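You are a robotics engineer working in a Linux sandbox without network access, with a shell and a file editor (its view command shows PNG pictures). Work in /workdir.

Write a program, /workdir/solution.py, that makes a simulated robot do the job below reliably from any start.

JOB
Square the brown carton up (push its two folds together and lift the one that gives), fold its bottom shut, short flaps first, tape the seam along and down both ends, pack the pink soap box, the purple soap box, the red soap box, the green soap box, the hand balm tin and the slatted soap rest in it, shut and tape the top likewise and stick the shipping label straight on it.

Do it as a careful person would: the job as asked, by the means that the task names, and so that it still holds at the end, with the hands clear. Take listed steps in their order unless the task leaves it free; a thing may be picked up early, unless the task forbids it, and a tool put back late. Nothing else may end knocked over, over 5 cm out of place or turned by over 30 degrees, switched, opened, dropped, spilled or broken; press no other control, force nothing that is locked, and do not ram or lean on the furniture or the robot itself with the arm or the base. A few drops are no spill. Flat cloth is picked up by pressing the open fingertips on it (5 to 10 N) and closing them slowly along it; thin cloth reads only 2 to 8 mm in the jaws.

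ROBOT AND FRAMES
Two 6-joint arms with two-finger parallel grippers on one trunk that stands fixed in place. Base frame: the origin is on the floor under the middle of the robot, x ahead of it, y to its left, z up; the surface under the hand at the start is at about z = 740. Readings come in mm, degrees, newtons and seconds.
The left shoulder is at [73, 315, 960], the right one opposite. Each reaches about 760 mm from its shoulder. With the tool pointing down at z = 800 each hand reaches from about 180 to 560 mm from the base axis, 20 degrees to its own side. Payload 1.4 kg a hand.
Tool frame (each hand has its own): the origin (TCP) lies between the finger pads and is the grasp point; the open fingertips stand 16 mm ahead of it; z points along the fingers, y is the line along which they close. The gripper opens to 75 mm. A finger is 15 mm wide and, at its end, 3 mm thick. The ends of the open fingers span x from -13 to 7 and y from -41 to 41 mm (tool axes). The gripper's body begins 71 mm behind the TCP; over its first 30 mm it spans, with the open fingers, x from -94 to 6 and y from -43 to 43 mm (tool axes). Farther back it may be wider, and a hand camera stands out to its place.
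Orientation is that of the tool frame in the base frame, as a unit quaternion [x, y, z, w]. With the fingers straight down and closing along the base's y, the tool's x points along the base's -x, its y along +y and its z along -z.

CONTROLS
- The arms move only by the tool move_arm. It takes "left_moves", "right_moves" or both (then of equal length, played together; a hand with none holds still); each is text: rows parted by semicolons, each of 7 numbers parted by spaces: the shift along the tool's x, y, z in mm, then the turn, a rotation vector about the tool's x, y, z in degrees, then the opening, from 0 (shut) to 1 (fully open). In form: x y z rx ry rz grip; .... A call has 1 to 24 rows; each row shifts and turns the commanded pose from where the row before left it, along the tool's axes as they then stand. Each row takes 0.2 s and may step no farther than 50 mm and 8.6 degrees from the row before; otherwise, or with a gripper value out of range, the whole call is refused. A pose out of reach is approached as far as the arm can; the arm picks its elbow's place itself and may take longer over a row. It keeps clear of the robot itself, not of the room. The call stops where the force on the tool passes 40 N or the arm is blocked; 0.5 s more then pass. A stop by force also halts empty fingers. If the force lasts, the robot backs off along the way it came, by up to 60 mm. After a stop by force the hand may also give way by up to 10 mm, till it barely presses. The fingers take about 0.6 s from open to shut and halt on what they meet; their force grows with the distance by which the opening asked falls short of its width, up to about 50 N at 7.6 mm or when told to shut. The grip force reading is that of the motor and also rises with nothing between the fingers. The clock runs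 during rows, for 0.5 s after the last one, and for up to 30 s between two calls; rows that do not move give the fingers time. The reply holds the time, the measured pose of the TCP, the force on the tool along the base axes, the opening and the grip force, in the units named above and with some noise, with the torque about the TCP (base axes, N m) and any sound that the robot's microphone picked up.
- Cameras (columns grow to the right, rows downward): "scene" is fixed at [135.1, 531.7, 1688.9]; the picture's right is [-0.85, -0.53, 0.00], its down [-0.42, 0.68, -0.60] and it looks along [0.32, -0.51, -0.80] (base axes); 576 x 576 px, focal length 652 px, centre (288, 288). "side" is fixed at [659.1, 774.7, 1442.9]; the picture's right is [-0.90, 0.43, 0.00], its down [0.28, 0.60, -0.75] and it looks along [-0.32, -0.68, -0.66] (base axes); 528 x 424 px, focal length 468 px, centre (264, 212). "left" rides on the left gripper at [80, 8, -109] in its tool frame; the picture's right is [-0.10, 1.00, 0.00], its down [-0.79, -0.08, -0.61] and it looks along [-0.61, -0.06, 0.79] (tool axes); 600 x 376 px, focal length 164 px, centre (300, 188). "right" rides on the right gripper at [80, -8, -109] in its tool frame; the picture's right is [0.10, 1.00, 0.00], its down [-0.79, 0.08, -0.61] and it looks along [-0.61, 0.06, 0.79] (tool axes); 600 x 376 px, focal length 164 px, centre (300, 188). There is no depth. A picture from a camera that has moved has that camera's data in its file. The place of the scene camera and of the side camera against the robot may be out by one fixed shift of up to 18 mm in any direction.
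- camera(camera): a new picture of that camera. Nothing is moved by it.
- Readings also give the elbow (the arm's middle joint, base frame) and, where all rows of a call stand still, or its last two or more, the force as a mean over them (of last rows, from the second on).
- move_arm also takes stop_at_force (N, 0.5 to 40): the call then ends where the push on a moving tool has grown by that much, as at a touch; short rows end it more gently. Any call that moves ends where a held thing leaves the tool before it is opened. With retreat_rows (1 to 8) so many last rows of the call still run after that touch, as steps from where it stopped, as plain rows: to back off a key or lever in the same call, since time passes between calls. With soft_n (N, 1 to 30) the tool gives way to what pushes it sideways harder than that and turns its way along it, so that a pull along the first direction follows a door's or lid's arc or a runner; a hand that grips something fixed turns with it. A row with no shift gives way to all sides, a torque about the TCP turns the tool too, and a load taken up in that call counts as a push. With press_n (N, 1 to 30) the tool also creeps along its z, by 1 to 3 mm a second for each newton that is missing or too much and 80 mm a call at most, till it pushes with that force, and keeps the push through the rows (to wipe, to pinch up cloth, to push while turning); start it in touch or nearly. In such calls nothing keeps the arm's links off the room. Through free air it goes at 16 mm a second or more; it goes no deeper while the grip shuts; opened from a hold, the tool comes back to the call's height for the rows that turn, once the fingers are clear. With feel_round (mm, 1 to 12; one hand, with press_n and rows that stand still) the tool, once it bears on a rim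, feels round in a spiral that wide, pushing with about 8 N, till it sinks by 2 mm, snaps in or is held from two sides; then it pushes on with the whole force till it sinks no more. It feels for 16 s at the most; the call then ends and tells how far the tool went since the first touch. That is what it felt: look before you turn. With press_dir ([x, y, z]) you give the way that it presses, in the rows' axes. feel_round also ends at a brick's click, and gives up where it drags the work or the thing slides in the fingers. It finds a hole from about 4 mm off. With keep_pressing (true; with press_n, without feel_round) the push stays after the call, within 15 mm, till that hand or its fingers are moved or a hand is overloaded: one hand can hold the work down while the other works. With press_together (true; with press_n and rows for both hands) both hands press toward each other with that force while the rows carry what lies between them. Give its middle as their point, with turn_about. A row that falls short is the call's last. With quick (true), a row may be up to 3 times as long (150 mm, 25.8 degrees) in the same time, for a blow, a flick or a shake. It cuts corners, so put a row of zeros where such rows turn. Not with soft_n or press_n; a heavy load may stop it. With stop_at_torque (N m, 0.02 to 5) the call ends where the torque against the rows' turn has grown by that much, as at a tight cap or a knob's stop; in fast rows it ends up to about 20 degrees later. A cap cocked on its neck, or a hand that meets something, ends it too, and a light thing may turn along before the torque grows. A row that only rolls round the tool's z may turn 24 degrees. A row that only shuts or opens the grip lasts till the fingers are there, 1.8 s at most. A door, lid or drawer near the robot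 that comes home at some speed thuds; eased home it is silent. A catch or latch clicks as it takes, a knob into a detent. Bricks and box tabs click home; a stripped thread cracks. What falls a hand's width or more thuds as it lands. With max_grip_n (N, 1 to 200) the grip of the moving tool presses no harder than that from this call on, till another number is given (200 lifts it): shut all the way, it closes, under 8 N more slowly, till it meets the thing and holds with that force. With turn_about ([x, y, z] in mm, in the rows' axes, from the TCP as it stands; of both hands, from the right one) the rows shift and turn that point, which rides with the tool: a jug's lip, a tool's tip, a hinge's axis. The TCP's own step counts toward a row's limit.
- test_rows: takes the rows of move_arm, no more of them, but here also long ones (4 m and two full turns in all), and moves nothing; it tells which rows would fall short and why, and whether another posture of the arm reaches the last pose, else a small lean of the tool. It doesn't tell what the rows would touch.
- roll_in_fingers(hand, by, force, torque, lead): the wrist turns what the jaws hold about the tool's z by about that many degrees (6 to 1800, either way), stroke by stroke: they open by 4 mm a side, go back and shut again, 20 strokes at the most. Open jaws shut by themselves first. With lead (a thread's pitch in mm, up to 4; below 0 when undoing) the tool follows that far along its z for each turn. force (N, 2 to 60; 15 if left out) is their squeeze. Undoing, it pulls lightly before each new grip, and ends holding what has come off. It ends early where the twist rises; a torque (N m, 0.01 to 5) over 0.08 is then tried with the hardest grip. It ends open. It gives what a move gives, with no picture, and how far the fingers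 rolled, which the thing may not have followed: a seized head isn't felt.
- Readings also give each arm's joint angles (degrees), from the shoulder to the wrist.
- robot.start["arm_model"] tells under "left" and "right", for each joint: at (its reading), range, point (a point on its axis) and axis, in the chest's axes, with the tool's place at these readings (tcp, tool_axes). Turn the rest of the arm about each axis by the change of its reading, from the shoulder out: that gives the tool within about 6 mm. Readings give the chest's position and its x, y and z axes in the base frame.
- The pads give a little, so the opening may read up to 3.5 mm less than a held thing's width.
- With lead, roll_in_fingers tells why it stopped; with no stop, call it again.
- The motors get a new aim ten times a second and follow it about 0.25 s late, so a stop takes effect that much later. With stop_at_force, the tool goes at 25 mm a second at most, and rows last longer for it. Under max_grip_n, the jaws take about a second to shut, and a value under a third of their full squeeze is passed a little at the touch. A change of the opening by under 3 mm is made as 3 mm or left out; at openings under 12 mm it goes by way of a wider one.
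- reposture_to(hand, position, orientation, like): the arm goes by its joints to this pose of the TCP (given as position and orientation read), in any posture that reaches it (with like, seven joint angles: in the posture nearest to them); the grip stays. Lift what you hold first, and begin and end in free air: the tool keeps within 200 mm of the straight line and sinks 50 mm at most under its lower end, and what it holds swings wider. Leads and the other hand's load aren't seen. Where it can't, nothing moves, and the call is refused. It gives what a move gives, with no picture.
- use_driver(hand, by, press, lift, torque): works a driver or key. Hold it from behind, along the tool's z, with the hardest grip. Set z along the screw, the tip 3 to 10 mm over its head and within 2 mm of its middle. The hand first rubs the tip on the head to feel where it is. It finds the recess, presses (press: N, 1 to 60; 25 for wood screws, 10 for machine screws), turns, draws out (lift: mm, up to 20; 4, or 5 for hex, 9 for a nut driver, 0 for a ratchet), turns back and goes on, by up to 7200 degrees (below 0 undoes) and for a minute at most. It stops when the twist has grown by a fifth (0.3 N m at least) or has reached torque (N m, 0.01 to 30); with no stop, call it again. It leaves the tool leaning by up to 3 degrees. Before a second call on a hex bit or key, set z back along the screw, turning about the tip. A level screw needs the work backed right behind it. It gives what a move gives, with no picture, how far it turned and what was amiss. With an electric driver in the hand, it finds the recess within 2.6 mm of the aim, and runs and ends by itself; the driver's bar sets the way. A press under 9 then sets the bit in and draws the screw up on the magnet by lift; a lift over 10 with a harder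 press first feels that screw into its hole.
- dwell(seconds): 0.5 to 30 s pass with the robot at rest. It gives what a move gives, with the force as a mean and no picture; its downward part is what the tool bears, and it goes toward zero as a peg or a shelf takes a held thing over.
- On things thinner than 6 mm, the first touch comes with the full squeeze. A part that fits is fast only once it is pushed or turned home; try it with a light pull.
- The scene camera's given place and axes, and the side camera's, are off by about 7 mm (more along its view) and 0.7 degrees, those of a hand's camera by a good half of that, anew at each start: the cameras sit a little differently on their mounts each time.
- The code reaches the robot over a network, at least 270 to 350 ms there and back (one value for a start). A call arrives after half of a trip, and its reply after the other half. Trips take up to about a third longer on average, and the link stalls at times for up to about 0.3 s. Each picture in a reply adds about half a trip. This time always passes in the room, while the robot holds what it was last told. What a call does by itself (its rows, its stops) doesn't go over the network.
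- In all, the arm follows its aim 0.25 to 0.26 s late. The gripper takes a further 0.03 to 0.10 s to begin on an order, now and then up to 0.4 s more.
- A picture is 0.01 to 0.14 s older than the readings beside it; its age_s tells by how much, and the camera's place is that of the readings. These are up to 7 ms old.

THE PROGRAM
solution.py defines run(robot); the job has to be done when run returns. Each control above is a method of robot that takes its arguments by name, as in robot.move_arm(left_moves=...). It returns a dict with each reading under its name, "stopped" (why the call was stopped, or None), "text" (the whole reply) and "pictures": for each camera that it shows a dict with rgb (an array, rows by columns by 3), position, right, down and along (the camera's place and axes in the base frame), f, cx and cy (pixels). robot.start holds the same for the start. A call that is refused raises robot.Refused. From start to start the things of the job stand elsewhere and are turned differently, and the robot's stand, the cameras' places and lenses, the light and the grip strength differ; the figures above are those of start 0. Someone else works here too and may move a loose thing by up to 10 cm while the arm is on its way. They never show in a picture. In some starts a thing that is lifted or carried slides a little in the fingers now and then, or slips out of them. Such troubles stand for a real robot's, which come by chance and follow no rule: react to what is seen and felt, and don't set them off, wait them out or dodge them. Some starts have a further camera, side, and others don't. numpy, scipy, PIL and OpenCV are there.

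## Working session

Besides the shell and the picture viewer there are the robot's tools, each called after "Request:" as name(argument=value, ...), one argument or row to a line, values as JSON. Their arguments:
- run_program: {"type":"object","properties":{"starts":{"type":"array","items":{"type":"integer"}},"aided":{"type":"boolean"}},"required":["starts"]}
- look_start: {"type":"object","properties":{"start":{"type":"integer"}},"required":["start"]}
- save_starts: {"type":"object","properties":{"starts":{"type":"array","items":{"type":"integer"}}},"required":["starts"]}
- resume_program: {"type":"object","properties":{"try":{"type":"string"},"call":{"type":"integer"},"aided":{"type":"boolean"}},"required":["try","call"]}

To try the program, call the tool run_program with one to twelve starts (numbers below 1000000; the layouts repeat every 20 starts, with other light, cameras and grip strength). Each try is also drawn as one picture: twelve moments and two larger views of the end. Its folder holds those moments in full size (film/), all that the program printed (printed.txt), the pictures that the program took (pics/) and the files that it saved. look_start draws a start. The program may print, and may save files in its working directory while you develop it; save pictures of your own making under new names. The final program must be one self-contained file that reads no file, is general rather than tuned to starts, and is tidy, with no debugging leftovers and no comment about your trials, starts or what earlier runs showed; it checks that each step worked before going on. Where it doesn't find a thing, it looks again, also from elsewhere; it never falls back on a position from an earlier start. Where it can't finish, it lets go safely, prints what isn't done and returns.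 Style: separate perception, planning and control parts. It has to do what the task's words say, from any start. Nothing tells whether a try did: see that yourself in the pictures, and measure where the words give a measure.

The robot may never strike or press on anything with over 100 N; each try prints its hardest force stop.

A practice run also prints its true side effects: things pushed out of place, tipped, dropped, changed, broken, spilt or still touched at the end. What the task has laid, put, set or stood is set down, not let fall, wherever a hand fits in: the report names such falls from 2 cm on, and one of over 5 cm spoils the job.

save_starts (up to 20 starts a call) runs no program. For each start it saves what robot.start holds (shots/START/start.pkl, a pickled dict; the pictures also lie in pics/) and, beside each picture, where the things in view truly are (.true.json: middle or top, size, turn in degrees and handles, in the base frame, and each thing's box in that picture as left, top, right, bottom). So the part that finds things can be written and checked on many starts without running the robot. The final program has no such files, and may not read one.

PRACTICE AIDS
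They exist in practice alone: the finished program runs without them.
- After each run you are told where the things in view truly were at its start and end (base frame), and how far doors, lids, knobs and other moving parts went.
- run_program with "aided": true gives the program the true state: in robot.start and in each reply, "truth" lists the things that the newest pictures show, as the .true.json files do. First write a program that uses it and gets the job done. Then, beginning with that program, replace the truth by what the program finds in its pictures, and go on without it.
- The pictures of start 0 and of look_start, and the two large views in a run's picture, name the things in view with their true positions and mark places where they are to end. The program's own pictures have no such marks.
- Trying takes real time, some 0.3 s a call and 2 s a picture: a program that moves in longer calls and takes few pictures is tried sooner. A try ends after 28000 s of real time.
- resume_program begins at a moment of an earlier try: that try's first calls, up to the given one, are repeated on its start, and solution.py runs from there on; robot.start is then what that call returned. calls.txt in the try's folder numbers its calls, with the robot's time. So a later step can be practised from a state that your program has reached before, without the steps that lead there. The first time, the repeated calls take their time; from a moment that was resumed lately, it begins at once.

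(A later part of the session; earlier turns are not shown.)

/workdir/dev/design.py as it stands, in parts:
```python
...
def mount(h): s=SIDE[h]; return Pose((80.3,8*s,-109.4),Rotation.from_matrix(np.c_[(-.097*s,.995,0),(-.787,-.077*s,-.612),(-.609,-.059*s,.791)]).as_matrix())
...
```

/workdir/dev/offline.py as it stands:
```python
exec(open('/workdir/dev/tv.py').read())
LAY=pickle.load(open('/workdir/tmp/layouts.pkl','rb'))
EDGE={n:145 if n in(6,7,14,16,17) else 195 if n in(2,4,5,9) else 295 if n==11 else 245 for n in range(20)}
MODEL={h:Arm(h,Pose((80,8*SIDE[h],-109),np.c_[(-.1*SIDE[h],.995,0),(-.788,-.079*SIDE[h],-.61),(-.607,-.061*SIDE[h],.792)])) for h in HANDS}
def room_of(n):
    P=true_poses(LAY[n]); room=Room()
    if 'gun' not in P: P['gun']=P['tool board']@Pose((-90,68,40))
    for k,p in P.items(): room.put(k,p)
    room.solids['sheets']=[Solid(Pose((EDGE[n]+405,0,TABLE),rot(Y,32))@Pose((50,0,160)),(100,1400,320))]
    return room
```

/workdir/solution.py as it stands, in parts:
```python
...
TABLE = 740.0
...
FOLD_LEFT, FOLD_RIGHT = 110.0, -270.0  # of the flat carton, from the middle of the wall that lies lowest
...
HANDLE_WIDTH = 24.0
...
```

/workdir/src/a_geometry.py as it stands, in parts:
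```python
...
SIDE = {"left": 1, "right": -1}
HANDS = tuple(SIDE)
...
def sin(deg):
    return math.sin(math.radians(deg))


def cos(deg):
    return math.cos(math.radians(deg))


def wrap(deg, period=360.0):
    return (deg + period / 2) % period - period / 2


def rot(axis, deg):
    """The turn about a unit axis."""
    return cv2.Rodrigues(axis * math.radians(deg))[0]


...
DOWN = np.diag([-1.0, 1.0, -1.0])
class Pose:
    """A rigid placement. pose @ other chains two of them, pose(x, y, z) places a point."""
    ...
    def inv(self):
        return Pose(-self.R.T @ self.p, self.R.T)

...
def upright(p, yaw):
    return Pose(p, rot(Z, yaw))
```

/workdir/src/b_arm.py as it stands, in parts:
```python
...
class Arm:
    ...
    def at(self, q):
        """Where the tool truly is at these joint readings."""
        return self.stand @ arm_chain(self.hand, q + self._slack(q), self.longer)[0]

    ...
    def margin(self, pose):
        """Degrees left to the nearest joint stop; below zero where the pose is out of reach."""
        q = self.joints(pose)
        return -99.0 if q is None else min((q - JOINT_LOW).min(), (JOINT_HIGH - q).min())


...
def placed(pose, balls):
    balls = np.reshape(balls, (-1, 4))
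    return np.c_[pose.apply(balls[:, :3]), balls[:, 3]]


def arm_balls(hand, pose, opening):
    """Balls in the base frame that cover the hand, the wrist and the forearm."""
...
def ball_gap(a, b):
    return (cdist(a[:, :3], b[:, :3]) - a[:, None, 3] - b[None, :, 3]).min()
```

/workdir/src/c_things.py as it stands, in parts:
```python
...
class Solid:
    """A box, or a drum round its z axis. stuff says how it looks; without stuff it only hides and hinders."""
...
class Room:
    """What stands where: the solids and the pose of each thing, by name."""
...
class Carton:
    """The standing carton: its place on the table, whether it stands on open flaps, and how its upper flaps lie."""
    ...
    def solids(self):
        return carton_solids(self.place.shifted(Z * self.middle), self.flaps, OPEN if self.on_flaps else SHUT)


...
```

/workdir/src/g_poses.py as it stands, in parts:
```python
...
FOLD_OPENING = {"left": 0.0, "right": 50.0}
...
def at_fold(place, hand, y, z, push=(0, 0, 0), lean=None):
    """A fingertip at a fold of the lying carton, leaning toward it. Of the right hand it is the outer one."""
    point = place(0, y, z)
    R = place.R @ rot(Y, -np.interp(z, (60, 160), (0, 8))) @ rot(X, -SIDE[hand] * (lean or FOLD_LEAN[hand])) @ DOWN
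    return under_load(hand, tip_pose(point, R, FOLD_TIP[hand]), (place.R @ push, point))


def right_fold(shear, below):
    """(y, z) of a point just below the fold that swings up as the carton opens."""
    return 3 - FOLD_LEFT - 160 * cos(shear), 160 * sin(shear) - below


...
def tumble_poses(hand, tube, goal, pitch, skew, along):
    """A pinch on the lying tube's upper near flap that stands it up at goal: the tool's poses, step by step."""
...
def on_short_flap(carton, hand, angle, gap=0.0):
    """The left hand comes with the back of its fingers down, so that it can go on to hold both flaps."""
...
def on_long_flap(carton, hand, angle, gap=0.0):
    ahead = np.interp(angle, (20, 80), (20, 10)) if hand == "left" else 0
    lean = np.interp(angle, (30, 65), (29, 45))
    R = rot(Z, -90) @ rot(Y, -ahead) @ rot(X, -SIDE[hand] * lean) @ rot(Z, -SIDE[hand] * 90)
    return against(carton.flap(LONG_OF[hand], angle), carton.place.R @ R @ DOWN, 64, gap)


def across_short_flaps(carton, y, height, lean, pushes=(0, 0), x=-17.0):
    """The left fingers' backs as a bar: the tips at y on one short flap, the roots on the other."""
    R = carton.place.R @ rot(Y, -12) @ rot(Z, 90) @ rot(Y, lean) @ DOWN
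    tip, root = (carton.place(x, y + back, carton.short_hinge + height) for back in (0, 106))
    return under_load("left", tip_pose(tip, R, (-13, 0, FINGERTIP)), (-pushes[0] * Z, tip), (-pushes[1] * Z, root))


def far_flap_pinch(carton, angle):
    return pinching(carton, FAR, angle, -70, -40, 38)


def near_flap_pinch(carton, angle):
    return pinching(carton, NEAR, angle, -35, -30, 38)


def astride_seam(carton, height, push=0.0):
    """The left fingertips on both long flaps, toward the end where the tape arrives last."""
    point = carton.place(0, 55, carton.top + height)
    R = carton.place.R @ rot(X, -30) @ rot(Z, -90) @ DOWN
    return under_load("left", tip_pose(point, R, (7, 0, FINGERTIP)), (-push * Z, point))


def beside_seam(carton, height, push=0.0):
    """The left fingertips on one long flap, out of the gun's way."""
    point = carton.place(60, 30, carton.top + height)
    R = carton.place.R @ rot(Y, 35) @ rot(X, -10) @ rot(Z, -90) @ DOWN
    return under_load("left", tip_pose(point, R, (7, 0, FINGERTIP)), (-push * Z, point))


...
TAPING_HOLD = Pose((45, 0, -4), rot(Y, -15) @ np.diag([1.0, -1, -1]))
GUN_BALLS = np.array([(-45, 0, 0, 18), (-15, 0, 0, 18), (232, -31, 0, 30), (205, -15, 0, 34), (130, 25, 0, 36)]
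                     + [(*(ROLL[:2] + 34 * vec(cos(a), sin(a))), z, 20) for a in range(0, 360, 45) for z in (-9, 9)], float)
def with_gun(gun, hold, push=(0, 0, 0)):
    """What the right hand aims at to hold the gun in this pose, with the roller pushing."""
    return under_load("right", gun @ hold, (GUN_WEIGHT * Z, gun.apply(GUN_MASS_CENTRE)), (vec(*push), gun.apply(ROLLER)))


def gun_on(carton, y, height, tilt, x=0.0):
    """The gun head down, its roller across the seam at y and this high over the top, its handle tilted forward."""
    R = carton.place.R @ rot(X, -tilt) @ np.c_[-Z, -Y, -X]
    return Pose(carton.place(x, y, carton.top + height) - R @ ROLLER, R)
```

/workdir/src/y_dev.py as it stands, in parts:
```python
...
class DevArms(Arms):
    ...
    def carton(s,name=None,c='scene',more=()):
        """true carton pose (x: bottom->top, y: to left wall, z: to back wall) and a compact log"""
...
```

```bash
cd /workdir; cat >> src/g_poses.py <<'EOF'
# --------------------------------------------------------------------------------------
# Planning: where on the bench to do each step
# --------------------------------------------------------------------------------------
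class Planner:
    """Picks places and holds that leave the joints and the other things the most room.
    A move is (hand, pose, opening) and maybe the balls of what the hand holds."""

    def __init__(self, arms, room):
        self.arms, self.room = arms, room

    def ease(self, moves, obstacles, floor=-np.inf, sweep=()):
        """1 where there is ample room for all moves and for the balls of sweep, below 0 where there is none."""
        worst = min(1.0, obstacles.gap(sweep) / 15) if len(sweep) else 1.0
        for hand, pose, opening, *held in moves:
            if worst <= floor:
                break
            worst = min(worst, self.arms[hand].margin(pose) / 12)
            if worst > floor:
                worst = min(worst, obstacles.gap(np.vstack([arm_balls(hand, pose, opening), placed(pose, held)])) / 20)
        return worst

    def best(self, options, moves, but=("carton",), cost=lambda option: 0.0, sweep=lambda option: ()):
        """The option whose ease is greatest once its cost is taken off, and that ease."""
        obstacles = self.room.obstacles("table", *but)
        chosen, merit = None, -np.inf
        for option in sorted(options, key=cost):
            if 1 - cost(option) <= merit:
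                break
            rating = self.ease(moves(option), obstacles, merit + cost(option), sweep(option)) - cost(option)
            if rating > merit:
                chosen, merit = option, rating
        return chosen, merit + cost(chosen)

    def place(self, usual, span, turns, moves, sweep, step=15.0):
        """The easiest place near the usual one."""
        line = np.arange(-span, span + 0.1, step)
        options = [upright(usual.p + (x, y, 0), usual.yaw + turn) for x in line for y in line for turn in turns]
        return self.best(options, moves, sweep=sweep,
                         cost=lambda P: np.linalg.norm(P.p - usual.p) / 400 + abs(wrap(P.yaw - usual.yaw)) / 100)

    def look_pose(self, hand, target, distance, elevation, other_arm):
        """A pose from which the hand's camera sees the target past the fingers, from its own side if it can."""
        def pose(option):
            bearing, rise, roll, farther = option
            facing = rot(Z, -SIDE[hand] * bearing) @ rot(Y, min(elevation + rise, 90) - 90)
            R = facing @ rot(Z, roll) @ rot(Y, 10) @ DOWN
            return Pose(target + facing @ Z * (distance + farther) - R @ self.arms[hand].mount.p, R)

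        options = [option for option in itertools.product(range(-30, 121, 15), (-20, -10, 0, 10), (-30, 0, 30), (-40, 0, 60))
                   if ball_gap(placed(pose(option), (0, 0, -70, 110)), other_arm) > 20]
        option, _ = self.best(options, lambda o: [(hand, pose(o), 0)], but=(),
                              cost=lambda o: abs(o[0] - 45) / 200 + abs(o[1]) / 80 + abs(o[2]) / 300 + abs(o[3]) / 400)
        return pose(option)

    def squaring_place(self, flat):
        def moves(place):
            yield "left", at_fold(place, "left", FOLD_LEFT + 8, 15), 0
            yield "right", at_fold(place, "right", FOLD_RIGHT - 8, 15), FOLD_OPENING["right"]
            for shear in (90, 140):
                y, z = right_fold(shear, 14)
                yield "right", at_fold(place, "right", y - sidestep(place), z), FOLD_OPENING["right"]

        tips = [(0, FOLD_LEFT + 13, 3, 0), (0, FOLD_RIGHT - 13, 3, 0)]
        rim = [(x, y, 3, -12) for x in (-131, -65, 65, 131) for y in (FOLD_LEFT, FOLD_RIGHT)]
        return self.place(flat, 40, (0, -5, 5), moves, lambda place: placed(place, tips + rim), step=10.0)

    def tumble(self, tube, goal):
        def poses(option):
            way = tumble_poses(option[0], tube, goal, *option[1:])
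            return [way[0] @ Pose(-55 * Z), *way, way[-1] @ Pose(-55 * Z)]

        options = itertools.product(HANDS, (6, 12, 18, 24), (20, 30, 40), (-20, 0, 20))
        option, _ = self.best(options, lambda o: ((o[0], pose, 40) for pose in poses(o)),
                              cost=lambda o: o[1] / 60 + abs(o[3]) / 200)
        return option[0], poses(option)

    def taping_place(self, carton):
        return self.place(upright((415, -25, TABLE), 65), 75, range(-15, 16, 5),
                          lambda place: taping_moves(carton.at(place)), lambda place: footprint(place))

    def folding_place(self, carton):
        return self.place(upright((375, 0, TABLE), -20), 75, range(-18, 25, 6),
                          lambda place: folding_moves(carton.at(place)), lambda place: footprint(place))


def sidestep(flat):
    """How far the carton is pushed to the right as it opens, to bring it to the middle of the bench."""
    return float(np.clip(flat.p[1], 50, 130))


def footprint(place, radius=143.0):
    """Balls round all that the standing carton may sweep as it turns."""
    return np.array([(*(place.p + (radius * cos(a), radius * sin(a), 3)), 0) for a in range(0, 360, 20)])


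def folding_moves(carton):
    yield "right", far_flap_pinch(carton, 60), 0
    yield "left", across_short_flaps(carton, -50, 0, 38, (4, 4)), 0
    for hand in HANDS:
        for angle, gap in ((0, 40), (45, -10), (92, -5)):
            yield hand, on_short_flap(carton, hand, angle, gap), 20
    yield "right", far_flap_pinch(carton, 0) @ Pose(-50 * Z), 45
    yield "right", far_flap_pinch(carton, 0), 45
    yield "left", near_flap_pinch(carton, 0) @ Pose(-50 * Z), 45
    yield "left", near_flap_pinch(carton, 0), 45


def taping_moves(carton):
    held = placed(TAPING_HOLD.inv(), GUN_BALLS)
    for y, height, tilt in ((-145, -42, 0), (-122, 18, 0), (115, -46, 46), (78, 14, 42), (150, -45, 25)):
        yield "right", with_gun(gun_on(carton, y, height, tilt), TAPING_HOLD), HANDLE_WIDTH, *held
    for angle in (0, 35):
        yield "left", near_flap_pinch(carton, angle), 0
    for hand in HANDS:
        for angle, gap in ((15, 40), (55, -10), (94, -5)):
            yield hand, on_long_flap(carton, hand, angle, gap), 50
    yield "left", astride_seam(carton, 60), 68
    yield "left", astride_seam(carton, 0, 24), 35
    yield "left", beside_seam(carton, 0, 22), 0


EOF
cat > tmp/r2.py <<'EOF'
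exec(open('/workdir/dev/offline.py').read())
def f(P): return f"({P.p[0]:.0f},{P.p[1]:.0f},{P.yaw:.0f})"
def worst(pl,moves):
    O=pl.room.obstacles('table','carton'); r=[]
    for i,(h,P,o,*held) in enumerate(moves): r+=[(MODEL[h].margin(P)/12,f'm{i}'),(O.gap(np.vstack([arm_balls(h,P,o),placed(P,held)]))/20,f'g{i}')]
    return min(r)[1]
for n in (0,3,4,6,8,11,14,16,17,19):
    r=room_of(n); r.solids['sheets']=[Solid(Pose((EDGE[n]+(403 if n==16 else 440),0,TABLE),rot(Y,32))@Pose((50,0,160)),(100,1400,320))]
    pl=Planner(MODEL,r); C=r.poses['carton']; C=upright(C.p,wrap(C.yaw,180)); t0=time.time()
    S,e=pl.squaring_place(C); s=f"{n} S {S.p[:2]-C.p[:2]} {e:.1f}"
    for up in (True,False):
        c=Carton(C,up); A,ea=pl.folding_place(c); B,eb=pl.taping_place(c); s+=f" A{f(A)} {ea:.1f} {worst(pl,folding_moves(c.at(A)))} B{f(B)} {eb:.1f} {worst(pl,taping_moves(c.at(B)))}"
        if up:
            h,W=pl.tumble(S@Pose((0,-sidestep(S)-5,0)),A); s+=f" T {h} {pl.ease([(h,P,40) for P in W],r.obstacles('table','carton')):.1f} {np.degrees(np.arcsin(abs(W[1].R[0,1]))):.0f}"
    print(s,round(time.time()-t0,1))
EOF
python3 tmp/r2.py
```

```text
0 S [-30. -10.] 0.8 A(345,0,-20) 0.7 m1 B(415,-25,65) 1.0 g2 T right -0.2 18 A(375,15,-20) 1.0 m1 B(415,-25,65) 1.0 g2 2.2
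3 S [ 10. -20.] 0.8 A(345,0,-20) 0.7 m1 B(415,-25,65) 1.0 g2 T right 1.0 24 A(375,15,-20) 1.0 m1 B(415,-25,65) 1.0 g2 2.1
4 S [-40.  40.] 1.0 A(345,0,-20) 0.7 m1 B(415,5,65) 1.0 g2 T right 0.5 24 A(375,15,-20) 1.0 m1 B(415,5,65) 1.0 g2 2.0
6 S [-40.  10.] 1.0 A(345,0,-20) 0.7 m1 B(415,-25,65) 1.0 g2 T right -0.5 24 A(375,15,-20) 1.0 m1 B(415,-25,65) 1.0 g0 2.2
8 S [-20.   0.] 1.0 A(345,0,-20) 0.7 m1 B(415,-25,65) 1.0 g2 T right 0.7 24 A(390,0,-20) 1.0 m1 B(415,-25,65) 1.0 g2 1.6
11 S [  0. -20.] 1.0 A(345,0,-20) 0.7 m1 B(415,-25,65) 1.0 g2 T right 1.0 18 A(375,15,-20) 1.0 m1 B(415,-25,65) 1.0 g2 2.3
14 S [  0. -10.] 0.8 A(360,-15,-20) 0.7 m1 B(415,-25,65) 1.0 g2 T right -0.5 24 A(405,-15,-20) 1.0 m1 B(415,-25,65) 1.0 g0 1.2
16 S [-20.  10.] 0.8 A(345,0,-20) 0.7 m1 B(385,-85,65) 1.0 g2 T right -0.5 24 A(375,15,-20) 1.0 m1 B(385,-100,60) 0.9 g2 2.6
17 S [20. 20.] 0.7 A(345,0,-20) 0.7 m1 B(415,-25,65) 1.0 g2 T right -0.4 24 A(375,15,-20) 1.0 m1 B(415,-25,65) 1.0 g0 1.8
19 S [-10.  10.] 0.4 A(345,0,-20) 0.7 m1 B(415,-25,65) 1.0 g2 T right 1.0 24 A(375,15,-20) 1.0 m1 B(415,-25,65) 1.0 g2 1.9
```

```bash
cd /workdir; cat > tmp/r2.py <<'EOF'
exec(open('/workdir/dev/offline.py').read())
r=Room(); pl=Planner(MODEL,r); O=r.obstacles('table'); A=upright((345,0,740),-20)
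for x in (300,330,360,390):
  for y in (-40,0):
    h,W=pl.tumble(upright((x,y,740),0),A); print(x,y,h,np.round(W[1].R[:,2],2)*57,[round(MODEL[h].margin(P)) for P in W],[round(O.gap(arm_balls(h,P,40))) for P in W[:3]],arm_balls(h,W[0],40)[np.argmin([O.gap(b[None]) for b in arm_balls(h,W[0],40)])])
EOF
python3 tmp/r2.py
```

```text
300 -40 right [ 39.9  36.5 -17.7] [4, 4, 22, 26, 46, 58, 49, 42, 46, 36] [2, -6, 76] [ 112.6 -110.1  909.9   13. ]
300 0 right [ 39.9  36.5 -17.7] [10, 12, 27, 31, 50, 58, 49, 42, 46, 36] [-3, -6, 58] [ 41.  -40.4 945.1  18. ]
330 -40 right [ 45.   28.5 -19.9] [13, 12, 30, 34, 56, 47, 36, 27, 31, 21] [6, 4, 79] [132.8 -93.2 914.3  13. ]
330 0 right [ 39.9  36.5 -17.7] [7, 12, 28, 32, 52, 58, 49, 42, 46, 36] [7, 4, 86] [142.6 -70.1 909.9  13. ]
360 -40 right [ 45.   28.5 -19.9] [10, 12, 31, 35, 58, 47, 36, 27, 31, 21] [17, 16, 105] [146.7 -99.6 920.3  13. ]
360 0 right [ 45.   28.5 -19.9] [13, 16, 34, 38, 59, 47, 36, 28, 32, 21] [17, 16, 94] [  61.2  -69.5 1037.8   33. ]
390 -40 right [ 45.   28.5 -19.9] [12, 17, 36, 40, 63, 46, 34, 26, 30, 20] [28, 34, 109] [148.4 -70.8 937.3  18. ]
390 0 right [ 45.   28.5 -19.9] [17, 22, 39, 43, 64, 47, 35, 27, 31, 21] [28, 34, 100] [148.4 -50.8 937.3  18. ]
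```

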